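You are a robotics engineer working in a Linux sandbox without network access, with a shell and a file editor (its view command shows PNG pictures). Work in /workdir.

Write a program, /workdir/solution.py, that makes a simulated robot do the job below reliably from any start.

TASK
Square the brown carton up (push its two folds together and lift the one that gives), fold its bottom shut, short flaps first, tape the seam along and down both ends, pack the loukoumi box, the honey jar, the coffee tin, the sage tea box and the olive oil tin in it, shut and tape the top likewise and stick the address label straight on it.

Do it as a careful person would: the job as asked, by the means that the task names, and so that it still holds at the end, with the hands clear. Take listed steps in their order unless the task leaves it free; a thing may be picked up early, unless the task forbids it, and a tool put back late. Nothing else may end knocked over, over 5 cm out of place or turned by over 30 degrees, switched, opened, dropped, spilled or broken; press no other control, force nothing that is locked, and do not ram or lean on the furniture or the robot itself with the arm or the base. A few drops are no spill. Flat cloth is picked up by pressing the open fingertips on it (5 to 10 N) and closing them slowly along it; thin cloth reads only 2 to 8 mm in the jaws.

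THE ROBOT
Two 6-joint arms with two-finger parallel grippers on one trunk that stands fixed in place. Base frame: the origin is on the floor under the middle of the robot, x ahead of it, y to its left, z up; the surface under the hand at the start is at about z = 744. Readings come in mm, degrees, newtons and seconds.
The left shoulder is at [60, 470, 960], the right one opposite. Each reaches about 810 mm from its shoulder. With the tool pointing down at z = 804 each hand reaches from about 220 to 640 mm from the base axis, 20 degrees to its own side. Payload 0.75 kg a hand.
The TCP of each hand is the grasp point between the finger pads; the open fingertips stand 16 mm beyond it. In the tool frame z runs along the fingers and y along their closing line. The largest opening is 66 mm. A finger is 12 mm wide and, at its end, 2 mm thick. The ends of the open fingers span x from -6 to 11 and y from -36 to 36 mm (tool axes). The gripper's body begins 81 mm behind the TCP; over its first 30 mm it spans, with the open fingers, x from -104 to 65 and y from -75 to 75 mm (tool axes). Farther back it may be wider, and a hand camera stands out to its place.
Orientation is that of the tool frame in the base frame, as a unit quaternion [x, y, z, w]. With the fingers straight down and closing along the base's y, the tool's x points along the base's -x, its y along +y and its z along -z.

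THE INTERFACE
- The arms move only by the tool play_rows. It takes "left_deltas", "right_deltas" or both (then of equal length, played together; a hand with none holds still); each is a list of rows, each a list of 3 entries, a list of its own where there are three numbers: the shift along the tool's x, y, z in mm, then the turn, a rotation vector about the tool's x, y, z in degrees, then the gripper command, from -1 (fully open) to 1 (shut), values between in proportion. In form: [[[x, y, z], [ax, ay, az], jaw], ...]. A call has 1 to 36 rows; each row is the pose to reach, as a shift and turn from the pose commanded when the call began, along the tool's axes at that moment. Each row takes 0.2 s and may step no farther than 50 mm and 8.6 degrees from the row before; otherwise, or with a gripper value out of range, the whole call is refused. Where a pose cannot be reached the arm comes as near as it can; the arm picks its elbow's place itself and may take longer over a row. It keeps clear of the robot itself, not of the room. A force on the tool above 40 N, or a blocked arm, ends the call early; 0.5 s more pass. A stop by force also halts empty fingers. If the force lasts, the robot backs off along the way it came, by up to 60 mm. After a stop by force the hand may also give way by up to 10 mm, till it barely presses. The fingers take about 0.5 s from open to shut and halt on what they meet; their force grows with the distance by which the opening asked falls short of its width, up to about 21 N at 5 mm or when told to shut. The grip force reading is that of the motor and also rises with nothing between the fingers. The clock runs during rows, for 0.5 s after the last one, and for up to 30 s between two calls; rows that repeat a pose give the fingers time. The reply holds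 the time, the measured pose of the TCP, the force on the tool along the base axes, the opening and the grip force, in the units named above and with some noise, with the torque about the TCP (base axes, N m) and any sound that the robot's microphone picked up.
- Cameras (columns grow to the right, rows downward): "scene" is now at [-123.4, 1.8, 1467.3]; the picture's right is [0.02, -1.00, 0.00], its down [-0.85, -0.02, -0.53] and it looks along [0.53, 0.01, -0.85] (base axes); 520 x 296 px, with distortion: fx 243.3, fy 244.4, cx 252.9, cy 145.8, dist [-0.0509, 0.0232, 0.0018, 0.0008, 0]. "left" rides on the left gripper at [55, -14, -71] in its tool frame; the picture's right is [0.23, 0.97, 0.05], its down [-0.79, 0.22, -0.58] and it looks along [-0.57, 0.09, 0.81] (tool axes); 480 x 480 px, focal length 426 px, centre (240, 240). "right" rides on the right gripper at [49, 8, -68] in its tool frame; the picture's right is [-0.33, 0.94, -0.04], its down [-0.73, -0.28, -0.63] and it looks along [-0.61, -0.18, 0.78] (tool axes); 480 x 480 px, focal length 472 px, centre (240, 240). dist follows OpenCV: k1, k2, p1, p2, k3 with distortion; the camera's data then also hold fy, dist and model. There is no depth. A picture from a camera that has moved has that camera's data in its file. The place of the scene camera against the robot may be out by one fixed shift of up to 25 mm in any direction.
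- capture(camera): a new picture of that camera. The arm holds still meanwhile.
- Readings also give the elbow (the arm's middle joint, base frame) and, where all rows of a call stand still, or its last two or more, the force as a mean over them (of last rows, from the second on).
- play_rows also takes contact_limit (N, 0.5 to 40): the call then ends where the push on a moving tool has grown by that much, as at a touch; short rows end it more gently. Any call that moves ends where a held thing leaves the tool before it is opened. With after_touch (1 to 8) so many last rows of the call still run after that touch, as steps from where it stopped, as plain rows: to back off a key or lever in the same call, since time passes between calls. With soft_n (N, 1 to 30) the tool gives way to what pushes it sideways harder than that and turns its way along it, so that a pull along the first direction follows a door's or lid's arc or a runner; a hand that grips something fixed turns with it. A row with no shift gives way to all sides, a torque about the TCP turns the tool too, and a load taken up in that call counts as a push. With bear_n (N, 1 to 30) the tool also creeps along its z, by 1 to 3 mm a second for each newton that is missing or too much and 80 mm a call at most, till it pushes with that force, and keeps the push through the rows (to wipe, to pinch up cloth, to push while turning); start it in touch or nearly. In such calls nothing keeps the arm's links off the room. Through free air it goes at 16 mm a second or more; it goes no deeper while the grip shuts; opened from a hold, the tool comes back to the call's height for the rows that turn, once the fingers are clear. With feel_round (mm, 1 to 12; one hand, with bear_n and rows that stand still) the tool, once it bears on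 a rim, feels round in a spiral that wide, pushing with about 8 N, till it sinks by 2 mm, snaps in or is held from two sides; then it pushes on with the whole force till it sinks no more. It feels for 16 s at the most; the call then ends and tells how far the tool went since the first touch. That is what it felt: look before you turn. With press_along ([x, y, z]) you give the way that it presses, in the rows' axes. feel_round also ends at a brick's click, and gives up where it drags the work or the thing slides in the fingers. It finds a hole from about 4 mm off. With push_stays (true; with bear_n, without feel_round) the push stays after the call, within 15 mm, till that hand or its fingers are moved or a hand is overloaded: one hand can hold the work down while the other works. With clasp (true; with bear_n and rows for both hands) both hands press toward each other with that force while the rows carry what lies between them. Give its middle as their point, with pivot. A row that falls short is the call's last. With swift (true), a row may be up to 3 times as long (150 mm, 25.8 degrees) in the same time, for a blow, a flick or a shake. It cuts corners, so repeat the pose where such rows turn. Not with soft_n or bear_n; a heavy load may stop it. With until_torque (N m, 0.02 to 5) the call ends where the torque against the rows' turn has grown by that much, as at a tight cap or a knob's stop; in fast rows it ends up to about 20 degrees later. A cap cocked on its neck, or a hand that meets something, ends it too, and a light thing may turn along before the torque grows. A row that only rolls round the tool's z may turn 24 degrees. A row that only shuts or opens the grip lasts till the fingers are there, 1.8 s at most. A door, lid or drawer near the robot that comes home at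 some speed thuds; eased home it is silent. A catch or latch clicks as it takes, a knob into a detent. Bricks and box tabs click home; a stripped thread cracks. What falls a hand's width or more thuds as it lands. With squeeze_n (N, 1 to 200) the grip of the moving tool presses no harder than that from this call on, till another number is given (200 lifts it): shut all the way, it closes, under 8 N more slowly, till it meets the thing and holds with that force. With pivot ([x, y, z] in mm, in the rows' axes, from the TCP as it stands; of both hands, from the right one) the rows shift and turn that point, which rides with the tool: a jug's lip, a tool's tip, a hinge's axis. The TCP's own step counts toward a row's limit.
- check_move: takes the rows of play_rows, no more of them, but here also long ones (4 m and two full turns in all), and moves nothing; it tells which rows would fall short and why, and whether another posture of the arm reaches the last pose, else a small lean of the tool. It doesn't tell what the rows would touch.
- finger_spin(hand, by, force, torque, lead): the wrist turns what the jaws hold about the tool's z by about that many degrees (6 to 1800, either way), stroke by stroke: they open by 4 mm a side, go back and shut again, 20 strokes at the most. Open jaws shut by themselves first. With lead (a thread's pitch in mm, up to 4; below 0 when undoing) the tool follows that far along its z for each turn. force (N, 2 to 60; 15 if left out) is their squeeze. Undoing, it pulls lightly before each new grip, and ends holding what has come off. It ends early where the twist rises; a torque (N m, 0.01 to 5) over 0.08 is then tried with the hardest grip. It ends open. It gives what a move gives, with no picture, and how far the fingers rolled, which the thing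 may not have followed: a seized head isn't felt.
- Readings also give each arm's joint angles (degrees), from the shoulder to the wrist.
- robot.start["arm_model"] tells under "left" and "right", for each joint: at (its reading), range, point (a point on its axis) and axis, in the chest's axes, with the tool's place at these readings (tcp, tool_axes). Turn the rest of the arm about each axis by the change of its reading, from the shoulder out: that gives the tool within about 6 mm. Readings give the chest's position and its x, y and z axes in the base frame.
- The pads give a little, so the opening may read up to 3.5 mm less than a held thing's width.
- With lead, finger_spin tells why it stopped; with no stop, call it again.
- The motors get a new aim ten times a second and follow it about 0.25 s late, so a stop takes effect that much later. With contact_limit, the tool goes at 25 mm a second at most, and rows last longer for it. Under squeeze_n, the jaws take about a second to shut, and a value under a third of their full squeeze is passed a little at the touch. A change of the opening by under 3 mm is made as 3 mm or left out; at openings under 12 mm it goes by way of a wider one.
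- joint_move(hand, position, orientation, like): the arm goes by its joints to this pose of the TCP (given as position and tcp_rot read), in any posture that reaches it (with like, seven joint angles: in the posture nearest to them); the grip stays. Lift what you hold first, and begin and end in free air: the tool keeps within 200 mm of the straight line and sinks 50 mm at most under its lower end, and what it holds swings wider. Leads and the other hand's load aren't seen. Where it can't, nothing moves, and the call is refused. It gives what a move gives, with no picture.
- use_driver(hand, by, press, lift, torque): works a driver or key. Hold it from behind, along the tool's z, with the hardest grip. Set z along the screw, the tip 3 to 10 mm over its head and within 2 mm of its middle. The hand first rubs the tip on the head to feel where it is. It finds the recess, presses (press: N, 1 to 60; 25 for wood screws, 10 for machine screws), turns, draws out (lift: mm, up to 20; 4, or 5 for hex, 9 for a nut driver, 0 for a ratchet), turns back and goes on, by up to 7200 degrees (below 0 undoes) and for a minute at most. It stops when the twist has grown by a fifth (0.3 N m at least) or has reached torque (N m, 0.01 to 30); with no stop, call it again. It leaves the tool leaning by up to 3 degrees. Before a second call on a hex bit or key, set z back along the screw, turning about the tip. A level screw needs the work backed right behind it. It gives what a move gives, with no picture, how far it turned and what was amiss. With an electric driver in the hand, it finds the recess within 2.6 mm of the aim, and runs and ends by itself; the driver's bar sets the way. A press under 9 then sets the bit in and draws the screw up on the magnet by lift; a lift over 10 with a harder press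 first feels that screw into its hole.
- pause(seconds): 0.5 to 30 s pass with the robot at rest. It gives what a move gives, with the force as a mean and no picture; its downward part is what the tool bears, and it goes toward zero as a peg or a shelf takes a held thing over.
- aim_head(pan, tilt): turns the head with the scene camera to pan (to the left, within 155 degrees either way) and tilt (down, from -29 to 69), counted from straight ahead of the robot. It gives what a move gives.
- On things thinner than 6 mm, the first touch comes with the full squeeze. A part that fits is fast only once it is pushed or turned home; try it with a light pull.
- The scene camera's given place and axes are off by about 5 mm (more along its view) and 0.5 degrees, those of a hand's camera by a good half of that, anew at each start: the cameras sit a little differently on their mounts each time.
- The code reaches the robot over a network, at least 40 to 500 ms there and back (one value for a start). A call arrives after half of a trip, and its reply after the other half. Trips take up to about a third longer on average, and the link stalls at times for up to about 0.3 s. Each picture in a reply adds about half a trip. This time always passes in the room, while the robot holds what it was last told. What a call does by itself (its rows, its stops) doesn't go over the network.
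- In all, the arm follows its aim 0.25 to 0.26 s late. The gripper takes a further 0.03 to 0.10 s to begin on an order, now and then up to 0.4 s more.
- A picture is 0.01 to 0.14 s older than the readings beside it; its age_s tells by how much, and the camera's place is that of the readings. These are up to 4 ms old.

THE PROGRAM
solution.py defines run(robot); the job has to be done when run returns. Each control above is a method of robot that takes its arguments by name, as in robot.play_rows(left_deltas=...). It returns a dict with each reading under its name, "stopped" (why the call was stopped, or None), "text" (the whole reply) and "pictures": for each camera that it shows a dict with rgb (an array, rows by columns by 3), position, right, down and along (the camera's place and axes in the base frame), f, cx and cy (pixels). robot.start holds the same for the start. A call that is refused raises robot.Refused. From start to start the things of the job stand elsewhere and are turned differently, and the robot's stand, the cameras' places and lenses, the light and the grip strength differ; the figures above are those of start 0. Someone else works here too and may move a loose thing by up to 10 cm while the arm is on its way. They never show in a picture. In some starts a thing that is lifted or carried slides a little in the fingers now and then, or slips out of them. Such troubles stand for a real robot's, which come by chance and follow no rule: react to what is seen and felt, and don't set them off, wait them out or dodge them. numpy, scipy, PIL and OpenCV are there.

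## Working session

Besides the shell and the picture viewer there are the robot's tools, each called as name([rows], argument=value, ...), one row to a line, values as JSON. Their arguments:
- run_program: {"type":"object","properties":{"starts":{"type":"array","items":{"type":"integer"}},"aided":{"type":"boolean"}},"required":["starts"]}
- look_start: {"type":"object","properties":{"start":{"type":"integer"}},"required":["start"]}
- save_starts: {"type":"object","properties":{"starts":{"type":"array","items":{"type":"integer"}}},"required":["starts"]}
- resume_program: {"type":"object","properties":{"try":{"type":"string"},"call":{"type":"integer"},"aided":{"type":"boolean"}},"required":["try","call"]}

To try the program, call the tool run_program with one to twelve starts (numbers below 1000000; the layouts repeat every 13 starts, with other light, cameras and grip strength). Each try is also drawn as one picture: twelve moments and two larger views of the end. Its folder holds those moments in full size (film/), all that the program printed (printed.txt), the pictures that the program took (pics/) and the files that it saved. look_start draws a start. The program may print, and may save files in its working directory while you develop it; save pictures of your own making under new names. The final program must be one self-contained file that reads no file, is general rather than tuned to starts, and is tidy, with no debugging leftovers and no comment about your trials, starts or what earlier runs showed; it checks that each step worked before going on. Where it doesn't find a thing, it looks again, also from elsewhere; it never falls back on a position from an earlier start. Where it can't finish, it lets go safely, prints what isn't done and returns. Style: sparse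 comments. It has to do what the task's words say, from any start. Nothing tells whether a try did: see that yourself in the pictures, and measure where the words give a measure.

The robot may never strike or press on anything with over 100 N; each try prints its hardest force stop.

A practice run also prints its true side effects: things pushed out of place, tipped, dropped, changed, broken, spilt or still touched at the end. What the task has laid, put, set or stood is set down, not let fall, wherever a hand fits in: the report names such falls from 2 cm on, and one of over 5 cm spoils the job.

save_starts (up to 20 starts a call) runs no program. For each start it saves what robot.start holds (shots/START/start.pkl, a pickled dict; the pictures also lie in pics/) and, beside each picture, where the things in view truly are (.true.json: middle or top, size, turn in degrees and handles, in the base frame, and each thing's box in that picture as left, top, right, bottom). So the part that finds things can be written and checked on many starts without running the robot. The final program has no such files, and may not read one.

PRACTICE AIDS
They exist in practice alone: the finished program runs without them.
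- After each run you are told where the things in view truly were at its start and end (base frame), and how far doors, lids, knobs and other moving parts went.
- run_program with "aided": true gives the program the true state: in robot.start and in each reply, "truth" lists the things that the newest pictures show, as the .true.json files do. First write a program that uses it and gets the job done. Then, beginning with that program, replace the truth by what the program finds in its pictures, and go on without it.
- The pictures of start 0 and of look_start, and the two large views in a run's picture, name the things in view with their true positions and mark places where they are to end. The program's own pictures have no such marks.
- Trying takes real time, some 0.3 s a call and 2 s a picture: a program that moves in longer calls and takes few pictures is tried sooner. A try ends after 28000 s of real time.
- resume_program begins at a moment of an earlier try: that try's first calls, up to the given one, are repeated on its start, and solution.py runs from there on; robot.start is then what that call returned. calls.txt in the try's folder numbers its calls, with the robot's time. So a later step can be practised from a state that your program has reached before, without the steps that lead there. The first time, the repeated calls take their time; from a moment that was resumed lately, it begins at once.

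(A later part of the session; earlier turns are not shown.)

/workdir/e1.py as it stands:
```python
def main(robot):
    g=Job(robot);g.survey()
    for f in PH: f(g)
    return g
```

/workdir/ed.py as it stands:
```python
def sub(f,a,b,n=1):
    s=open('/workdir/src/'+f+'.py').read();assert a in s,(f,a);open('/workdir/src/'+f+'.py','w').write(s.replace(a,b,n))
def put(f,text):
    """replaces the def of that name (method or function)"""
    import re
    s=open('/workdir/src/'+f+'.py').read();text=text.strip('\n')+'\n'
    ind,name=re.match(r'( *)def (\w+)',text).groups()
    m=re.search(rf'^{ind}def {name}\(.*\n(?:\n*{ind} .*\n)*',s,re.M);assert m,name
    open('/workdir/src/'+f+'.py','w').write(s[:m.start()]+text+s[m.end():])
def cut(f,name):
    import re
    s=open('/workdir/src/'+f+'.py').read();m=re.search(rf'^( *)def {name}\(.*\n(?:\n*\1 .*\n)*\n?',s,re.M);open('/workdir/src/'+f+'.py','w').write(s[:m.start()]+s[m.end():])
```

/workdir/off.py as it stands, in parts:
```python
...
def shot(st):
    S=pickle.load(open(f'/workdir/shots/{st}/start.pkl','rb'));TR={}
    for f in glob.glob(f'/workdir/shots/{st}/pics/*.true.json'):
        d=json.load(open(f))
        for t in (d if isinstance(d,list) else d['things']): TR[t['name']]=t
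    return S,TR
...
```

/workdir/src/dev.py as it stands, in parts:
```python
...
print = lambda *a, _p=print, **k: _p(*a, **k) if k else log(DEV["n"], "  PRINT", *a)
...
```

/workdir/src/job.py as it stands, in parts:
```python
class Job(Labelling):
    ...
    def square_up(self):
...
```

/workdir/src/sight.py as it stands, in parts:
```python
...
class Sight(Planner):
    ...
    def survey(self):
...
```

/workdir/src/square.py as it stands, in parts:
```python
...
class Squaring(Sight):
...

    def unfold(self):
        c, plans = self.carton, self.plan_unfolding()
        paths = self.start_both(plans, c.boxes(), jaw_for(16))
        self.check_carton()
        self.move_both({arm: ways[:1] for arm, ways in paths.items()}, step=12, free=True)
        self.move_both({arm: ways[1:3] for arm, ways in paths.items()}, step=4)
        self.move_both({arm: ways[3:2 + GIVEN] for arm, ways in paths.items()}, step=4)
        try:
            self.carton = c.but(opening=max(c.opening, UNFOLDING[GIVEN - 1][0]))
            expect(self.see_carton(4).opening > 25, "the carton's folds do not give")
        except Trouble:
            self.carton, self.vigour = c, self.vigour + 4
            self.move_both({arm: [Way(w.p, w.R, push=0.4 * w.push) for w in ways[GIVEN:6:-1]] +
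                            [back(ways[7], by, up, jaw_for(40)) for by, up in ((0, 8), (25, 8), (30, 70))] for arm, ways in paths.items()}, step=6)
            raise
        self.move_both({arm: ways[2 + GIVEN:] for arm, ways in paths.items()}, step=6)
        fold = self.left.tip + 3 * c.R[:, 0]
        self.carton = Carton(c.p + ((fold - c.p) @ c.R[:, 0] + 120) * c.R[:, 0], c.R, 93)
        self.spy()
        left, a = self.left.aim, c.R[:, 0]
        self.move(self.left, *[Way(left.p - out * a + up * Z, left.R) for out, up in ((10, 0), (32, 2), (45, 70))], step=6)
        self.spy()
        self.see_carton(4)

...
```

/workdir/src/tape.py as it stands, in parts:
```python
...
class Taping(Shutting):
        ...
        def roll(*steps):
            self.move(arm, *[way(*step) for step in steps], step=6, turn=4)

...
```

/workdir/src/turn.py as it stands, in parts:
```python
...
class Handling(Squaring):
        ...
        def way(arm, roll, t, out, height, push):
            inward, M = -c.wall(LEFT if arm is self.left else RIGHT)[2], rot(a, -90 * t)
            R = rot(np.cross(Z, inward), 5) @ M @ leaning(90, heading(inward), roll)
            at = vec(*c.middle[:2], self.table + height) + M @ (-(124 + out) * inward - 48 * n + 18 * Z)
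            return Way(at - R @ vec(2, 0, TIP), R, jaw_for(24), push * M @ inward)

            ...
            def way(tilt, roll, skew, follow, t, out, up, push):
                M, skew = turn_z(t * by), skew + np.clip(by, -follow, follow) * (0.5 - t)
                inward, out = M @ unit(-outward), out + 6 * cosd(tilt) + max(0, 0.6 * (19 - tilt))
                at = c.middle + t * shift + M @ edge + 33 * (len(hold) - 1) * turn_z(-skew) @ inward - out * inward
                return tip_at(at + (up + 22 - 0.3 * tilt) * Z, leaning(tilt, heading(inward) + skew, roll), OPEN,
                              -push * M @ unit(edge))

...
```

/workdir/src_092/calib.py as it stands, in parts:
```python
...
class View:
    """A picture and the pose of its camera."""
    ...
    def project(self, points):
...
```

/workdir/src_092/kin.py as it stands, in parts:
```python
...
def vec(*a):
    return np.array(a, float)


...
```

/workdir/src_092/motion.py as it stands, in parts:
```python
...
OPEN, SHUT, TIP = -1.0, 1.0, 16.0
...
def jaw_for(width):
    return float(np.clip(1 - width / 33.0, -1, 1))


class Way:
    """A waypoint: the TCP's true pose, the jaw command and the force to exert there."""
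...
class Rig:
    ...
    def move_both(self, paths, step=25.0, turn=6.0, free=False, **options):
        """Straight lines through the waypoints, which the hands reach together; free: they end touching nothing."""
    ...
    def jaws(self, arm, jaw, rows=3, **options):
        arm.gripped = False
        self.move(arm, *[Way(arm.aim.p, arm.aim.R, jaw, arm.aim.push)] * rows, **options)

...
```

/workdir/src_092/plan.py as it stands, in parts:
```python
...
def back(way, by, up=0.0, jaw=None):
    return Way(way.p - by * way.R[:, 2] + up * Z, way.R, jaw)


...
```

```bash
cd /workdir && cat src/shut.py src/tape.py src/label.py
```

```text
# ---------------------------------------------------------------- shutting

def pliers(c, wall, flip, splay, angle, roll, gape, push, inset=48, rise=0, dip=8):
    """One finger lies on a short flap, inset from a long wall; as the hand rolls, the other draws that wall's flap in."""
    crease, _, way, out = c.flap(RIGHT, HEAD, angle)
    inward, outside = -c.R[:, 0], c.wall(wall)[2]
    yields = c.stand > 100 and wall == BACK and 0 < angle < 70
    radius = min(66, (43 - 5 * (wall == FRONT) + 14 * yields) / max(sind(angle), 0.1))
    at = crease + (80 - inset) * np.sign(c.across @ outside) * c.across + radius * way + 2 * out + rise * Z
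    R = frame(inward, x=flip * Z)
    outer = np.sign(R[:, 1] @ outside)
    edge = unit(R @ vec(.35 * flip, splay * outer, 1))
    R = rot(np.cross(edge, inward), np.degrees(np.arccos(edge @ inward))) @ R
    R = rot(np.cross(Z, inward), dip) @ rot(np.cross(outside, Z), roll) @ R
    return Way(at - R @ vec(2 - 6 * flip, -outer * (gape / 2 + 2), TIP), R, jaw_for(gape), 3 * yields * inward - push * Z)


FOLDING = (-40, 0, 36, 64, 80, 98)


class Shutting(Packing):
    def reach_left_flap(self):
        """Gives the path on which one open finger folds the left flap down while the other sets its wall square."""
        c = self.carton
        square, loose = c.but(opening=90), c.stand > 100
        square = square.moved(square.middle + c.wall(BACK)[0] - square.wall(BACK)[0])

        def on(angle, tilt, skew, roll):
            crease, along, way, out = square.flap(LEFT, HEAD, angle)
            R = leaning(tilt, c.yaw + skew, roll)
            upper = np.sign(R[2, 1]) * R[:, 1]
            radius = np.interp(angle, FOLDING[:3], (65, 50, 38)) if angle < 45 else (68 * upper @ c.R[:, 0] - 8 + 6 * loose) / sind(angle)
            return tip_at(crease + 38 * along + radius * way + 2 * out - 35 * upper, R, OPEN,
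                          2 * (loose and angle > 0) * c.R[:, 0] - max(angle - 54, 0) / 4 * Z)

        options = [[on(angle, *lean) for angle in FOLDING] for lean in product((38, 45, 52), (-20, -10, 0, 10, 20), (90, -90))]
        boxes = [c.boxes()] + [square.but({(LEFT, HEAD): angle}).boxes(LEFT, (LEFT, HEAD), depth=45) for angle in FOLDING[1:]]
        boxes[-1] += [square.but({(BACK, HEAD): angle}).boards()[BACK, HEAD] for angle in (30, 60, 85)]
        ways = self.approach(self.left, options, boxes, OPEN, room=8, least=-3)
        self.carton = square.but({(LEFT, HEAD): 90})
        return ways

    def hold_square(self):
        self.move(self.left, *self.reach_left_flap(), step=8)
        self.spy()

    def hold_back_flap(self):
        c, arm = self.carton, self.left
        angles = np.interp((0, 0.7, 1), (0, 1), (c.flaps[BACK, HEAD] - 35, 90))

        def on(angle, R):
            crease, along, way, out = c.flap(BACK, HEAD, angle)
            return tip_at(crease + 80 * along + 48 * way + 2 * out, R, SHUT, -12 * (angle == 90) * Z)

        options = [[on(angle, leaning(tilt, c.yaw + skew, roll)) for angle in angles]
                   for tilt, skew, roll in product((35, 45, 55, 64), range(-45, 61, 15), range(0, 360, 45))]
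        boxes = [c.boxes((BACK, HEAD), depth=45) for _ in angles]
        boxes[-1] += [c.but({(FRONT, HEAD): angle}).boards()[FRONT, HEAD] for angle in (30, 60, 85)]
        self.move(arm, *self.approach(arm, options, boxes, SHUT, room=8, least=-3), step=8)
        self.carton = c.but({(wall, HEAD): 90 for wall in (LEFT, RIGHT, BACK)})

    def fold_long_flap(self, wall):
        """The left hand keeps down what is folded, the right one draws the flap in."""
        c, arm = self.carton, self.right
        angles = FOLDING if wall == BACK else np.linspace(65, 98, 6)
        press = [(f, 10, 66, 12 * max(0, k - 2) / 3, 48, 0, min(8 + 0.3 * (98 - f), 29)) for k, f in enumerate(angles)]
        fold = [(98, *s) for s in ((50, 66, 14), (85, 66, 14), (88, 48, 14), (88, 32, 14), (88, 32, 14), (70, 32, 7, 58, 4),
                                   (45, 42, 5, 84, 10, 15), (20, 62, 5, 112, 13, 25), (0, 66, 10, 118, 8, 33))]
        kinds = list(product((1, -1), (0.4, 0.25, 0.1)))
        options = [[pliers(c, wall, *kind, *s) for s in press + fold] for kind in kinds]
        ways = self.approach(arm, [[back(ways[0], 45)] + ways for ways in options], [c.boxes()] + [[]] * 15, OPEN,
                             costs=np.array([10 * (0.4 - splay) for _, splay in kinds]))
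        self.check_carton()
        self.move(arm, ways[0], step=9, free=True)
        paths = {arm: ways[1:6]}
        if c.flaps[LEFT, HEAD] < 85:
            paths[self.left] = self.reach_left_flap()
        self.move_both(paths, step=8)
        self.spy()
        self.move(arm, *ways[6:], step=6, turn=5)
        self.spy()
        self.carton = c.but({(w, HEAD): 90 for w in (LEFT, RIGHT, wall)})

    def fold_flaps(self):
        left, right = self.arms
        if self.carton.flaps[BACK, HEAD] < 30:
            self.fold_long_flap(BACK)
            self.move(left, back(left.aim, 10, 5), back(left.aim, 25, 55), step=10)
            self.hold_back_flap()
            self.move(right, back(right.aim, 0, 20), back(right.aim, 70, 20), step=14)
        else:
            self.hold_back_flap()
        self.see_carton()
        self.fold_long_flap(FRONT)
        self.move_both({arm: [back(arm.aim, 0, 20), back(arm.aim, 20, 85)] for arm in self.arms}, step=12)
        self.carton = self.carton.folded(52, 86, 52)
        self.see_carton()


# ---------------------------------------------------------------- taping

# In the gun's own axes: toward the nose, toward the roll's side and up, from the table under its middle.
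HANDLE, ROLLER = vec(-92, -16.5, 29), vec(138, -52, 29)


class Taping(Shutting):
    def gun_path(self, inward, first, swing):
        """From the gun's place up till it hangs from the jaws; it turns in them while its nose rests on the table."""
        home = self.things[GUN]
        nose = vec(*home.p[:2], self.table) + turn_z(home.yaw) @ (HANDLE + 200 * X)
        near = inward * unit((shoulder("right") - home.p) * [1, 1, 0])
        steps = ((85, 0, first, 0), (40, 0, first, 0), (0, 0, first, 0), (80, 0, (first + 45) / 2, swing / 2),
                 (156, 0, 45, swing), (206, .4, 28, swing), (246, 1, 0, swing))
        return [Way(nose - 200 * turn_z(home.yaw + turn)[:, 0] + up * Z + share * near, leaning(tilt, home.yaw + turn))
                for up, share, tilt, turn in steps]

    def take_gun(self):
        arm = self.right
        self.see_thing(GUN)
        lying = self.room.pop(GUN)
        kinds = grid((0, 50, 100, 160, -50), (45, 35, 25, 12, 0), (0, 20, -20))
        self.gun_ways, q = self.choose(arm, [self.gun_path(*kind) for kind in kinds], self.carton.boxes(), 66,
                                       np.abs(kinds - [0, 45, 0]) @ [0.02, 0.05, 0.15])
        self.travel(arm, q[0], self.carton.boxes() + lying, OPEN)
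        self.check_thing(GUN)
        self.move(arm, self.gun_ways[1], step=12, free=True)
        self.move(arm, self.gun_ways[2], step=10)
        self.grasp(arm, "tape gun", 22, 5)
        arm.load, arm.load_at = 2.0, vec(-40, 16, 40)
        self.move(arm, *self.gun_ways[3:5], step=8)
        arm.load, arm.load_at = 3.5, vec(0, 16, 125)
        self.move(arm, *self.gun_ways[5:], step=12)
        R = turn_y(5) @ np.column_stack([Z, Y, -X])
        self.gun = -R @ HANDLE, R
        self.see_gun()

    def gun_way(self, roller, lean, toward, push=NO_PUSH):
        """The roller at this place, its axis level, the handle leaning toward a heading."""
        p, R = self.gun
        go = turn_z(toward)[:, 0]
        axis = np.cross(Z, go)
        tool = rot(axis, lean) @ np.column_stack([-Z, -go, axis]) @ R.T
        self.right.push_at = p + R @ ROLLER
        return Way(roller - tool @ self.right.push_at, tool, push=push)

    def swing_gun(self, roller, lean):
        """Brings the roller over the carton with the gun hanging all the way."""
        (p, R), aim, c = self.gun, self.right.aim, self.carton
        nose, _, axis = (aim.R @ R).T
        go = unit(np.cross(axis, Z))
        now = np.r_[aim.p + aim.R @ (p + R @ ROLLER), np.degrees(np.arctan2(-nose @ go, -nose[2])), heading(go)]
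        goal = np.r_[roller, lean, now[4] + wrap(c.yaw - now[4])]
        vias = [goal + np.r_[c.R @ vec(s, 10, n), -less, 0] for s, n, less in product((170, 230), (0, -50, -100), (10, 25))]
        options = [[self.gun_way(g[:3], *g[3:]) for g in (*np.linspace(now, via, 6)[1:], *np.linspace(via, goal, 6)[1:])]
                   for via in vias]
        ways, _ = self.choose(self.right, options, c.boxes(), least=-8, here=True)
        self.move(self.right, *ways, step=18, turn=4, free=True)

    def put_gun_back(self):
        arm, ways = self.right, self.gun_ways
        self.move(arm, ways[6], ways[5], back(ways[4], 0, 15), step=14, turn=4)
        arm.load, arm.load_at = 2.0, vec(-40, 16, 40)
        self.move(arm, ways[3], back(ways[2], 0, 2), step=8)
        arm.load, arm.push_at, arm.held, self.gun = 0.0, np.zeros(3), [], None
        self.jaws(arm, OPEN)
        self.move(arm, back(ways[2], 0, 100))
        self.see_thing(GUN)

    def hold_seam(self):
        c, arm = self.carton, self.left
        kinds = grid((45, 60, 68), (0, 12, 25), (0, 180))
        options = [[tip_at(c.middle + (55 + up) * Z - (90 - 33 * sind(skew)) * c.R[:, 0], leaning(tilt, c.yaw + skew, roll),
                           push=-push * Z) for up, push in ((80, 0), (40, 0), (0, 4), (0, 12))] for tilt, skew, roll in kinds]
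        shut = c.folded(90, 90, 90)
        boxes = [c.boxes(), [], [], touched(shut.boxes(), 60)]
        ways = self.approach(arm, options, boxes, OPEN, costs=0.25 * kinds[:, 1], room=8, least=-2)
        self.check_carton()
        self.move(arm, *ways, step=8)
        self.carton = shut

    def lay_strip(self):
        """Tape from beyond the seam's middle to its right end and down that wall."""
        self.take_gun()
        self.hold_seam()
        c, arm = self.see_carton(), self.right
        a, top = c.R[:, 0], c.middle + 64.5 * Z
        self.swing_gun(top - 40 * a + 35 * Z, 38)
        self.see_gun()

        def way(s, z, lean, down=0, against=0):
            return self.gun_way(top + s * a + z * Z, lean, c.yaw, -down * Z - against * a)

        def roll(*steps):
            self.move(arm, *[way(*step) for step in steps], step=6, turn=4)

        roll((-40, 4, 38), (-40, 0, 38, 8), (122, 0, 35, 8))
        self.spy()
        leans = vec(88, 85, 82, 79)
        options = [[way(128, -1, 52), way(120, -26, lean), way(120, -64, lean)] for lean in leans]
        ways, _ = self.choose(arm, options, costs=88 - leans, mate=False, here=True)
        lean, wall = leans[options.index(ways)], 134
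        roll((128, -1, 52, 4, 1), (137, -8, 74, 1, 1), (139, -26, lean, 1))
        for z in (-26, -28, -40, -52, -64):
            roll((wall, z, lean, 1, 6.5))
            wall -= np.clip(1.3 * (arm.aim.p - arm.p) @ a, -1, 6)
        self.debug(lean, wall)
        self.spy()
        roll((160, -62, lean - 5), (175, -62, 30), (235, -45, 15))
        self.move(self.left, back(self.left.aim, 0, 15), back(self.left.aim, 40, 80))
        self.put_gun_back()
        self.check_strip()

    def check_strip(self):
        c = self.carton
        self.face(self.right, c.middle + c.R @ vec(300, -200, 0), c.middle + c.R @ vec(80, -45, 0), c.boxes())
        self.see_carton()
        patches = [(range(s, s + 40, 3), [-52.5], side * np.arange(5, 11)) for s in (-20, 65) for side in (1, -1)]
        patches.append(([124], range(-33, -20, 2), range(-8, 9, 2)))
        warmth = [self.contrast(grid(s, z, n), grid(s, z, (-62, -54, -46, 46, 54, 62)), [1, -0.5, 0]) for s, z, n in patches]
        self.debug(100 * vec(*warmth))
        expect(min(warmth) > 0.035, "the tape does not lie along the seam and down the end")


# ---------------------------------------------------------------- the label

def pinch(at, along, dip, skew, flip):
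    """The fingertips at this place on a label that runs on along a level direction, sloping down by dip."""
    return tip_at(at, rot(np.cross(Z, along), dip) @ turn_z(skew) @ frame(along, y=flip * Z))


def label_model(at, yaw, slope, loose):
    """at is the place at which the fingertips hold it."""
    def shape(x):
        R = turn_z(x[2]) @ turn_y(x[3])
        return [corners(vec(*x[:2], at[2]) + 40 * R[:, 0], R, (114, 76, 0.2))]

    return Model(shape, [*at[:2], yaw, slope], [8, 8, 10, loose], "white", "glare")


class Labelling(Taping):
    def label_place(self, side):
        return self.carton.middle + 36 * side * self.carton.R[:, 2] + 52.5 * Z

    def plan_laying(self, hold, mate=None):
        """The label's far end comes down first; also gives the side of the seam."""
        a, kinds = self.carton.R[:, 0], list(product((1, -1), (16, 22, 30)))
        options = [[pinch(self.label_place(side) + (57 - 96 * cosd(slope)) * a + (96 * sind(slope) + up) * Z, a, dip, *hold)
                    for slope, up in ((dip + 15, 50), (dip + 15, 18), (dip + 15, 0), (22, 0), (13, 0), (6, 0))]
                   for side, dip in kinds]
        ways, q = self.choose(self.left, options, touched(self.carton.boxes(), 30), 0,
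                              np.array([0.2 * dip for _, dip in kinds]), mate=mate)
        return ways, q, kinds[options.index(ways)][0]

    def take_label(self):
        arm, c, label = self.left, self.carton, self.see_thing(LABEL)
        u = turn_z(wrap(label.yaw + 90, 180))[:, 0]
        at, kinds, costs = label.p - 40 * u, [], []
        for hold in product(range(-45, 31, 15), (1, -1)):
            with suppress(Trouble):
                self.plan_laying(hold, mate=False)
                kinds += [(dip, *hold) for dip in (12, 22, 32)]
                costs += [0.05 * (dip + abs(hold[0])) - self.rating[0] for dip in (12, 22, 32)]
        options = [[pinch(at + s * u + z * Z, u, dip + more, *hold) for s, z, more in
                    ((-50, 50 * sind(dip), 0), (-25, 25 * sind(dip), 0), (0, 0, 0), (4, 25, 8), (25, 65, 15), (45, 130, 15))]
                   for dip, *hold in kinds]
        lying = self.room.pop(label.name)
        ways, q = self.choose(arm, options, c.boxes(), 30, np.array(costs), room=8, least=0)
        self.travel(arm, q[0], c.boxes() + lying, jaw_for(30))
        self.check_thing(LABEL)
        self.move(arm, ways[1], step=10, free=True)
        self.move(arm, ways[2], step=8)
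        self.jaws(arm, SHUT, 8)
        self.move(arm, *ways[3:], step=5)
        self.label = kinds[options.index(ways)][1:]

    def see_label(self, at, slope, loose):
        """By how much the label lies off this place, and off the carton's length."""
        model = label_model(at, self.carton.yaw, slope, loose)
        fit([model], [self.look(), self.look(self.right)], (24, 18, 12, 8, 5, 4))
        self.debug("label", 100 * model.match, model.tries, model.x - model.mean)  # DEV
        if model.match < 0.25:
            self.label = None
            raise Trouble("the label is not where it should be")
        return vec(*model.x[:2], at[2]) - at, model.x[2] - self.carton.yaw

    def watch_label(self, side):
        at = self.label_place(side)
        self.face(self.right, at + 130 * self.carton.R[:, 0] + 240 * Z, at, self.carton.boxes())

    def bring_label(self):
        """Holds the label over its place; gives the path that lays it down straight, and the side of the seam."""
        arm, c = self.left, self.see_carton()
        ways, q, side = self.plan_laying(self.label)
        axes = pinch(c.p, X, 0, *self.label).R.T
        arm.held = [(*(TIP * Z + axes @ vec(s, n, -s / 4)), 18) for s, n in product((20, 50, 80), (-22, 22))]
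        self.travel(arm, q[0], c.boxes(), pace=0.6)
        self.watch_label(side)
        self.check_carton()
        self.move(arm, ways[1], step=8, free=True)
        arm.held = []
        off, askew = self.see_label(arm.tip, 35, 10)
        return [tip_at(w.p + TIP * w.R[:, 2] - off, turn_z(-askew) @ w.R) for w in ways[1:]], side

    def lay_label(self):
        if not self.label:
            self.take_label()
        ways, side = self.bring_label()
        left, right, c, a = self.left, self.right, self.carton, self.carton.R[:, 0]
        self.move(left, *ways, step=4)

        def presses(R, *places):
            return [tip_at(self.label_place(side) + s * a + up * Z, R, push=-push * Z)
                    for s in places for up, push in ((14, 0), (0, 0), (0, 8), (0, 8), (0, 8), (0, 0), (14, 0))]

        leans = [leaning(tilt, c.yaw + 180, roll) for tilt, roll in product((0, 15, 30), (0, 180))]
        options = [[back(presses(R, 42)[0], 0, 50)] + presses(R, 42, 18) for R in leans]
        ways = self.approach(right, options, touched(c.boxes(), 30), jaw_for(40), room=8)
        self.move(right, *ways[:-2], step=7)
        self.label = None
        self.move(left, *[back(left.aim, 0, 7, jaw_for(16))] * 4, back(left.aim, 60, 0), back(left.aim, 90, 70), step=7)
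        self.move(right, *ways[-2:], *presses(ways[0].R, -2, -20, -36, -50, 52), step=7)
        self.move(right, back(right.aim, 0, 70))
        return side

    def check_label(self, side):
        self.watch_label(side)
        off, askew = self.see_label(self.label_place(side) - 40 * self.carton.R[:, 0], 0, 0.1)
        expect(norm(off) < 25 and abs(askew) < 8, "the label is not straight")
```

```bash
cd /workdir && cat off.py dry.py par && cat src/calib.py | sed -n 1,60p
```

```text
import pickle,sys,os,glob
from sheet import rundir
from mont import mont
for f in ('kin','calib','motion','plan','carton','fit','sight','square','turn','pack','shut','tape','label','job'): exec(open(f'/workdir/src/{f}.py').read())
np.set_printoptions(precision=1,suppress=True,linewidth=190)
def views(run):
    out={}
    for d in pickle.load(open(rundir(run)+'/views.pkl','rb')):
        v=View.__new__(View);v.__dict__.update(d);out[v.n]=v
    return out
def ortho(v,o,e1,e2,r1,r2,s=3,grid=20):
    A,B=np.meshgrid(np.arange(r1[0],r1[1],1/s),np.arange(r2[1],r2[0],-1/s))
    u=v.project(o+A.reshape(-1,1)*e1+B.reshape(-1,1)*e2).astype(np.float32).reshape(*A.shape,2)
    im=cv2.remap(v.rgb[:,:,::-1],u,None,cv2.INTER_CUBIC);im=(255*(im/255.)**.7).astype(np.uint8);g=im.copy()
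    for k in range(-1000,1000,grid):
        x=int((k-r1[0])*s);y=int((r2[1]-k)*s)
        cv2.line(g,(x,0),(x,9999),(0,255,0),1);cv2.line(g,(0,y),(9999,y),(0,255,0),1)
    im=cv2.addWeighted(im,.75,g,.25,0)
    for k in range(-1000,1000,grid):
        cv2.putText(im,str(k),(int((k-r1[0])*s),10),0,.35,(0,255,255));cv2.putText(im,str(k),(0,int((r2[1]-k)*s)),0,.35,(0,255,255))
    return im
import json
def shot(st):
    S=pickle.load(open(f'/workdir/shots/{st}/start.pkl','rb'));TR={}
    for f in glob.glob(f'/workdir/shots/{st}/pics/*.true.json'):
        d=json.load(open(f))
        for t in (d if isinstance(d,list) else d['things']): TR[t['name']]=t
    return S,TR
def cal(s):
    d=pickle.load(open(f'/workdir/cal/{s}.pkl','rb'));V=[]
    for k in d['V']:
        v=View.__new__(View);v.__dict__.update(k);v.told=(v.p,v.R);v.maps={};V.append(v)
    d['V']=V;return d
def crop(v,m,size=240,reach=4,paint=False,pad=1.25):
    P=m.points(m.x);W,n=outline(v,m.shape(m.x))
    if len(n)<8: return None
    u=W@v.project(P);c=(u.min(0)+u.max(0))/2;w=np.ptp(u,axis=0).max()*pad+10;k=size/w
    A=np.array([[k,0,size/2-k*c[0]],[0,k,size/2-k*c[1]]])
    src=(255*(v.rgb[:,:,::-1]/255.)**.75).astype(np.uint8) if not paint else np.dstack([(painted(v,m.paints)*255).astype(np.uint8)]*3)
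    src=src.copy();src[~v.free]=src[~v.free]//2+np.uint8([60,0,60])
    im=cv2.warpAffine(src,A,(size,size),flags=cv2.INTER_CUBIC)
    for p in u: cv2.circle(im,tuple((p*k+A[:,2]).round().astype(int)),1,(0,255,0),-1)
    for p in edges(v,m,reach)[2]: cv2.circle(im,tuple((p*k+A[:,2]).round().astype(int)),0,(0,0,255),-1)
    cv2.putText(im,str(getattr(v,'n',''))+(v.hand or 's')[0],(2,12),0,.45,(0,255,255));return im
class NoRobot:
    class Refused(Exception): pass
    def __init__(s,st): s.start=shot(st)[0]
def stock(s,cls=None):
    d=cal(s);V=d['V'];g=(cls or Sight)(NoRobot(s));g.table=744.;g.cameras=Cameras(d['trims'],d['cov']);return (g,V,d['TR'],*g.take_stock(V))
def job(s):
    g=Job.__new__(Job);vars(g).update(pickle.load(open(f'/workdir/cal/g{s}.pkl','rb')));return g
WHY=[]
def why(g=None):
    """explain failures of choose"""
    old=Planner.choose
    def new(s,arm,options,boxes=(),width=None,*a,**k):
        try: return old(s,arm,options,boxes,width,*a,**k)
        except Trouble as e:
            if not options: raise
            p,R=np.array([[w.p for w in o] for o in options]),np.array([[w.R for w in o] for o in options]);q=postures(arm.name,p-arm.trim[6:9],R);q=q.reshape(-1,*q.shape[2:])
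            m=margin(q-arm.trim[:6]).min(-1);ok=(m>2.5)&(np.abs(q[...,4]).min(-1)>8)&(np.abs(np.diff(q,axis=1)).max((1,2),initial=0)<75)
            if not ok.any(): qq=q[m.argmax()];mm=np.minimum(qq-LIMITS[:,0],LIMITS[:,1]-qq);WHY.append((arm.name[0],'lim',round(m.max()),*map(int,np.unravel_index(mm.argmin(),mm.shape))));raise
            best=None
            for qq in q[ok][:60]:
                worst=[]
                for i,x in enumerate(qq):
                    c,r,l=arm_balls(arm,x,arm.width if width is None else width)
                    bs=boxes[i] if len(boxes) and isinstance(boxes[0],list) else boxes
                    for n,b in [('platform',PLATFORM)]+[(n,b) for n,v in s.room.items() for b in v]+list(enumerate(bs)):
                        d=np.where(l>b.touch,distance(c,[b])-r,999);worst.append((round(d.min()),i,str(n),int(d.argmin())))
                    d=np.where(l>30,c[:,2]-r-s.table,999);worst.append((round(d.min()),i,'table',int(d.argmin())))
                best=max(best or min(worst),min(worst))
            WHY.append((arm.name[0],best[2][:4],best[0],best[1],best[3]));raise
    Planner.choose=new
DEV={}
_d=open('/workdir/src/dev.py').read()
exec(_d[_d.index('def ff('):_d.index('_call, _look')]+_d[_d.index('NAMES ='):_d.index('_fit = fit')])

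def tr(f):
    WHY.clear()
    try: f();return 'ok'
    except Trouble as e: return ' / '.join(ff2(max([w for w in WHY if w[0]==h],key=lambda w:w[2])) for h in 'lr' if any(w[0]==h for w in WHY)) or str(e)
def ff2(w): return ' '.join(map(str,w))
def state(d,n=None):
    d=f'/tmp/dry{d}' if isinstance(d,int) else rundir(d);S=pickle.load(open(d+'/states.pkl','rb'));g=Job.__new__(Job);v,DEV['off']=pickle.loads(S[max(S) if n is None else n]);vars(g).update(v);return g
def seen(run,n=10**6):
    S=[s for s in pickle.load(open(rundir(run)+'/seen.pkl','rb')) if s[1]<n][-1]
    g=Job.__new__(Job);d,DEV['off']=pickle.loads(S[2]);vars(g).update(d);return g
"""dry.py START | RUN[:start] CALL : kinematic dry run of solution.py"""
import sys,os,pickle,json,glob,runpy,copy
from off import *
class Fake:
    class Refused(Exception): pass
    def __init__(s):
        s.start=S;s.s={k:v for k,v in S.items() if k not in('pictures','truth')};s.s['text']='time';s.s['stopped']=None;s.t=0
    def put(s,h,p,R,near=None):
        near=np.delete(near or s.s[h+'_joint angles'],2)
        q=sorted(postures(h,p,R),key=lambda q:np.abs(wrap(q-near)).sum())[0]
        s.s[h+'_joint angles']=np.insert(q,2,0).tolist();s.s[h+'_position']=p.tolist();s.s[h+'_tcp_rot']=Rotation.from_matrix(R).as_quat().tolist()
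    def joint_move(s,hand,position,orientation,like):
        s.put(hand,vec(*position),Rotation.from_quat(orientation).as_matrix(),like);return dict(s.s)
    def play_rows(s,**k):
        for h in SIDE:
            p,R=vec(*s.s[h+'_position']),Rotation.from_quat(s.s[h+'_tcp_rot']).as_matrix();pd,pr=np.zeros(3),np.eye(3)
            for d,r,j in k.get(h+'_deltas',[]):
                if norm(d-pd)>50 or norm(logm(pr.T@expm(r)))>8.6: raise s.Refused(f'row too long {h} {norm(d-pd):.0f} {norm(logm(pr.T@expm(r))):.1f} row {k[h+"_deltas"].index([d,r,j])}')
                pd,pr=vec(*d),expm(r);s.put(h,p+R@pd,R@pr);s.s[h+'_grip_width']=33*(1-j)
        return dict(s.s)
    def capture(s,camera): return dict(pictures=S['pictures'],truth=S['truth'])
    def aim_head(s,**k): return dict(s.s)
    pause=aim_head
for st in sys.argv[1:]:
    S=shot(int(st))[0];S['truth']=[];os.environ['ST']=st
    os.makedirs('/tmp/dry'+st,exist_ok=True);os.chdir('/tmp/dry'+st)
    G={'__name__':'sol'};exec(compile(open('/workdir/solution.py').read(),'/workdir/solution.py','exec'),G);G['run'](Fake())
    print(st,open('log.txt').read().strip().split(chr(10))[-1],flush=True)
#!/bin/bash
export OMP_NUM_THREADS=1 OPENBLAS_NUM_THREADS=1; python3 $1 0 1 2 3 4 5 6 > /tmp/a.txt 2>&1 & python3 $1 7 8 9 10 11 12 > /tmp/b.txt 2>&1; wait; cat /tmp/a.txt /tmp/b.txt


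# ---------------------------------------------------------------- calibration

# Joint zeros, shoulder shift, bending of three joints, camera shift and camera turn.
SPREAD = vec(1, .5, .6, 2.5, 1.5, 3, 2.5, 2.5, 2, .15, .25, .25, 2, 2, 3, .25, .25, .25)


def joint_error(trim, weight):
    return trim[:6] + np.r_[0, 0, trim[9:12], 0] * weight


class View:
    """A picture and the pose of its camera."""

    def __init__(self, picture, arm=None):
        self.rgb = np.ascontiguousarray(picture["rgb"], np.uint8)
        self.focal = vec(picture["f"], picture.get("fy", picture["f"]))
        self.centre = vec(picture["cx"], picture["cy"]) - 0.5
        self.dist = picture.get("dist")
        self.p = vec(*picture["position"])
        self.R = Rotation.from_matrix(np.column_stack([picture[k] for k in ("right", "down", "along")])).as_matrix()
        self.free = np.ones(self.rgb.shape[:2], bool)
        self.hand, self.told = arm and arm.name, (self.p, self.R)
        self.tones, self.maps = None, {}
        if arm:
            self.q, self.weight = arm.q.copy(), own_weight(arm.name, arm.q)
            _, _, p, R = chain(arm.name, arm.q)
            self.mount = arm.mount
            gap = np.r_[self.p - self.R @ self.mount[1].T @ self.mount[0] - p, logm(self.R @ self.mount[1].T @ R.T)]
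            self.q += joint_step(arm.name, arm.q, gap)
            self.place(arm.trim)

    def place(self, trim):
        if not self.hand:
            self.p, self.R = self.told[0] + trim[:3], expm(trim[3:]) @ self.told[1]
            return self
        _, _, p, R = chain(self.hand, self.q + joint_error(trim, self.weight))
        self.p = p + trim[6:9] + R @ (self.mount[0] + trim[12:15])
        self.R = R @ expm(trim[15:18]) @ self.mount[1]
        return self

    def project(self, points):
        q = (np.atleast_2d(points) - self.p) @ self.R
        u = q[:, :2] / np.maximum(q[:, 2:], 1.0)
        if self.dist is not None:
            k1, k2, p1, p2 = self.dist[:4]
            a, b = np.clip(u, -2, 2).T
            r = a * a + b * b
            k = 1 + k1 * r + k2 * r * r
            u = np.column_stack([a * k + 2 * p1 * a * b + p2 * (r + 2 * a * a),
                                 b * k + 2 * p2 * a * b + p1 * (r + 2 * b * b)])
        return u * self.focal + self.centre

    def rays(self, pixels):
        u = (np.atleast_2d(pixels) - self.centre) / self.focal
        if self.dist is not None:
            u = cv2.undistortPoints(u[:, None], np.eye(3), np.asarray(self.dist, float))[:, 0]
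        return np.column_stack([u, np.ones(len(u))]) @ self.R.T
```

```bash
cd /workdir && python3 - <<'E'
from ed import *
put('job','''
    def grasp(self, arm, name, width, *args):
        self.jaws(arm, jaw_for(width))
''')
sub('tape','way(120, -64, lean)]','way(120, -60, lean)]')
sub('tape','(-26, -28, -40, -52, -64)','(-26, -28, -39, -50, -60)')
sub('tape','roll((160, -62, lean - 5), (175, -62, 30)','roll((160, -59, lean - 5), (175, -60, 30)')
E
./lg 093:22 | awk '/== .* unfold/{f=1} f' | head -60 | cut -c1-170; cat runs/093_start22/printed.txt | head -20
```

```text
== 73 unfold 168s
 chose l 1 of 6 score -3.0 gap 8.5 tilt 46 toward -109 [36 53 65 53 59 -101]
74 l p [448 16 849] e [0.3 -2.8 2.9] [-0.4 -0.3 -0 ] q [42 51 54 25 69 -72] F [-12 10 1] w 16.0
 chose r 0 of 20 score -2.8 gap 16.9 tilt 35 toward 71 [27 1 130 49 32 7]
75 r p [306 -398 846] e [0.6 -0.7 0.5] [-0.2 -0.2 0.3] q [-7 -1 150 51 41 -38] F [2 0 4] w 16.3
76 pic scene
 dbg still 95 307 1 -1 0
77 l p [447 19 773] e [-1.4 0.6 -0.7] [-0 -0.1 -0.1] q [42 57 57 27 61 -76] F [0 -1 3] w 2.0
77 r p [303 -398 774] e [-2 -0.8 0.8] [-0.2 0.2 0.1] q [-7 18 151 76 34 -69] F [-6 0 4] w 10.4
78 !! stopped in row 9 (right hand): the force on the tool passed its limit at 47 N (the readings are from after the stop); the commanded pose is now the measured one 
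78 l p [449 17 752] e [2.9 4.5 0.3] [0.2 0.5 0.6] q [42 60 55 28 60 -76] F [-2 2 3] w 1.9
78 r p [307 -398 753] e [-1.1 -9.4 1.9] [0.5 0.2 -1.4] q [-7 24 150 84 34 -78] F [-0 -1 5] w 9.9
78 TROUBLE unfold the arm was stopped in row 9 (right hand): the force on the tool passed its limit at 47 N (the readings are from after the stop)
78 PRINT Once more, as the arm was stopped in row 9 (right hand): the force on the tool passed its limit at 47 N (the readings are from after the stop).
== 78 let_go 178s
79 l p [449 17 752] e [-0 -0.1 0.1] [0 -0 -0.1] q [42 60 55 28 60 -76] F [-12 10 5] w 1.9
80 l p [449 17 752] e [-0 -0.4 0.2] [0.2 0.3 -0.2] q [42 61 54 28 61 -76] F [-12 12 5] w 13.8
81 l p [457 33 829] e [2.9 0 2.5] [-0.2 -0.3 0 ] q [40 51 56 26 67 -74] F [14 -11 -4] w 13.8
82 r p [307 -399 752] e [0.2 -0.1 -0.2] [0.1 0.1 -0.4] q [-7 24 150 85 34 -78] F [-10 -6 23] w 9.7
83 r p [308 -396 756] e [1.8 2.9 2.8] [1.1 -0.3 -0.4] q [-7 24 150 85 35 -78] F [-11 -0 28] w 19.6
84 r p [307 -398 795] e [0.1 0.6 0.7] [0.2 -0.2 -0.1] q [-7 12 152 70 35 -60] F [5 -0 -7] w 21.8
 chose l 0 of 1 score -0.8 gap 167.4 tilt 0 toward -180 [-2 -17 111 0 85 -2]
85 l p [333 482 1042] e [2.8 1.6 2.5] [0.2 -0.3 -0.1] q [-2 -16 111 0 87 2] F [8 0 2] w 65.6
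 chose r 0 of 1 score -0.8 gap 172.2 tilt 0 toward -180 [-2 -17 113 0 84 -2]
86 r p [329 -479 1041] e [-0.6 0.6 1.1] [0.2 -0.3 -0.1] q [1 -17 113 -7 84 -0] F [-0 -1 -6] w 66.0
 chose l 11 of 270 score -3.8 gap 33.2 tilt 74 toward -74 [50 9 108 -71 -25 -127]
87 l p [523 265 1063] e [2 -0.4 -3.2] [0.1 0.2 0.2] q [29 -0 109 -43 21 -73] F [-7 3 -1] w 65.6
88 l p [356 2 1053] e [2.3 -0.2 -3.6] [0.3 0.2 0.4] q [49 10 107 -71 -23 -124] F [-5 5 1] w 65.6
89 pic left
 chose r 6 of 270 score -1.7 gap 40.0 tilt 77 toward 57 [-23 -20 143 84 75 65]
90 r p [356 -389 1058] e [1.2 -0.7 -1.3] [0.5 0.2 -0.2] q [-20 -20 144 77 74 66] F [1 -0 4] w 66.0
91 pic right
 chose l 0 of 1 score -1.3 gap 167.4 tilt 0 toward -180 [-2 -17 111 0 85 -2]
92 l p [499 379 1050] e [-0.7 0.3 0.3] [0.2 0.1 0.1] q [20 -6 110 -30 41 -51] F [7 -2 -1] w 65.6
93 l p [331 480 1040] e [0.6 0.2 -0.4] [0.2 -0.3 0 ] q [-2 -16 111 0 87 2] F [6 -1 1] w 65.6
 chose r 0 of 1 score -0.8 gap 31.9 tilt 0 toward -180 [-2 -17 113 0 84 -2]
94 r p [330 -480 1039] e [0.1 0 -1 ] [0.4 0.3 0.2] q [1 -17 113 -7 84 -1] F [-7 -0 -3] w 66.0
95 pic scene
 C 95 (405 -194 742) y-109 t0 o2 H[7 1 0 1] 0.95/703 0.96/726 err (-1 0 2) y0.1 o0 H[nan 1 0 nan]
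== 95 square_up 215s
== 95 unfold 216s
 chose l 1 of 6 score -4.0 gap 6.8 tilt 46 toward -109 [36 53 66 54 58 -101]
96 l p [447 20 847] e [-0 -0.8 0.4] [0.2 -0 0 ] q [42 50 55 25 69 -72] F [-11 10 2] w 16.2
 chose r 0 of 20 score -2.8 gap 16.9 tilt 35 toward 71 [27 1 129 49 32 7]
97 r p [306 -396 846] e [0.8 -0.2 -0.1] [0.1 -0.2 0.2] q [-6 -1 150 52 41 -39] F [2 -1 4] w 16.3
98 pic scene
 dbg still 98 318 0 -2 0
99 l p [447 19 776] e [0.3 -1.1 2.1] [-0.1 -0.1 0.1] q [41 57 57 27 61 -76] F [2 -1 4] w 2.2
99 r p [307 -397 773] e [2 -0.7 0.1] [-0.2 0.1 -0.6] q [-6 18 151 77 34 -69] F [-4 0 4] w 10.4
100 !! stopped in row 9 (right hand): the force on the tool passed its limit at 45 N (the readings are from after the stop); the commanded pose is now the measured one 
100 l p [446 18 752] e [1.3 3.3 0.2] [-0.1 0.5 0.5] q [42 59 56 28 59 -77] F [-2 2 3] w 2.0
100 r p [306 -396 753] e [-1.2 -8.9 2 ] [0.4 0.4 -1.9] q [-6 24 150 85 34 -78] F [-0 -2 5] w 9.9
100 TROUBLE unfold the arm was stopped in row 9 (right hand): the force on the tool passed its limit at 45 N (the readings are from after the stop)
100 PRINT Once more, as the arm was stopped in row 9 (right hand): the force on the tool passed its limit at 45 N (the readings are from after the stop).
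== 100 let_go 226s
101 l p [446 18 752] e [-0.2 -0 0.2] [0.2 0.1 -0.1] q [42 60 56 28 60 -76] F [-12 10 4] w 2.2
102 l p [446 18 752] e [-0.4 0.1 0.2] [0.3 0.3 0.1] q [42 60 56 28 60 -76] F [-5 4 3] w 14.3
103 l p [451 35 826] e [-0.4 1 -0.8] [0.2 0.1 0.1] q [40 50 59 27 66 -75] F [10 -10 -5] w 14.3
104 r p [306 -396 753] e [-0 0 -0] [0.1 0.3 -0.5] q [-6 24 150 85 34 -77] F [-7 -2 9] w 9.9
105 r p [308 -393 756] e [1.6 3.7 2.8] [0.7 -0.2 -0.1] q [-6 24 150 86 35 -78] F [-8 -0 20] w 20.2
```

```bash
cd /workdir && python3 - <<'E'
from ed import *
sub('square','''    def unfold(self):
''','''    def feel_table(self, ways):
        """By how much each hand's way has to be raised for its fingertips just to meet the table."""
        lags, found = {arm: [] for arm in ways}, {}
        for up in range(8, -11, -2):
            paths = {arm: [back(way, 0, up)] for arm, way in ways.items() if arm not in found}
            if not paths:
                break
            self.move_both(paths, step=4)
            for arm in paths:
                lags[arm].append((arm.tip - arm.aim.p - TIP * arm.aim.R[:, 2])[2])
                if lags[arm][-1] - min(lags[arm][-3:]) > 2.4:
                    found[arm] = up + lags[arm][-1] - min(lags[arm][-4:])
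        self.debug("table", *[10 * vec(*lags[arm], found.get(arm, 99)) for arm in ways])
        return {arm: found.get(arm, 0.0) for arm in ways}

    def unfold(self):
''')
sub('square','''        self.move_both({arm: ways[1:3] for arm, ways in paths.items()}, step=4)
''','''        raised = self.feel_table({arm: ways[1] for arm, ways in paths.items()})
        paths = {arm: [Way(w.p + raised[arm] * Z, w.R, w.jaw, w.push) for w in ways] for arm, ways in paths.items()}
        self.move_both({arm: ways[:3] for arm, ways in paths.items()}, step=4)
''')
E
cat > e3.py <<'E'
def main(robot):
    g=Job(robot);g.survey();g.square_up()
    return g
E
./mk e1.py && time python3 dry.py 0; cat > t.py <<'E'
from off import *
for s in (23,22,100,101):
    S,T=shot(s);v=View(S['pictures']['scene'])
    k=[t for n,t in T.items() if 'carton' in n][0];u=v.project(vec(*k['centre']))[0].round().astype(int)
    print(s,v.rgb[u[1]-2:u[1]+3,u[0]-2:u[0]+3].reshape(-1,3).mean(0),v.rgb[u[1]-2:u[1]+3,u[0]-2:u[0]+3].reshape(-1,3).std(0),np.histogram(v.rgb[...,0],range(236,257,2))[0])
    for h in ('left','right'): print('   ',h,np.histogram(S['pictures'][h]['rgb'][...,0],range(236,257,2))[0])
E
python3 t.py
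```

```text
0 == 341 end 100s
23 [254.5 222.4 134.6] [0.9 1.9 1.6] [  887   933   982   948   982   953  1018  1188  2494 24395]
    left [2825 1696 1259  852  658  596  468  357  347 2197]
    right [6321 9304 7595 6066 3528 2366 2236 3619 2458 2608]
real	1m40.137s
user	1m40.002s
sys	0m0.188s
Traceback (most recent call last):
  File "/workdir/t.py", line 3, in <module>
    S,T=shot(s);v=View(S['pictures']['scene'])
        ~~~~^^^
  File "/workdir/off.py", line 24, in shot
    S=pickle.load(open(f'/workdir/shots/{st}/start.pkl','rb'));TR={}
                  ~~~~^^^^^^^^^^^^^^^^^^^^^^^^^^^^^^^^^^^^^^^
FileNotFoundError: [Errno 2] No such file or directory: '/workdir/shots/22/start.pkl'
```

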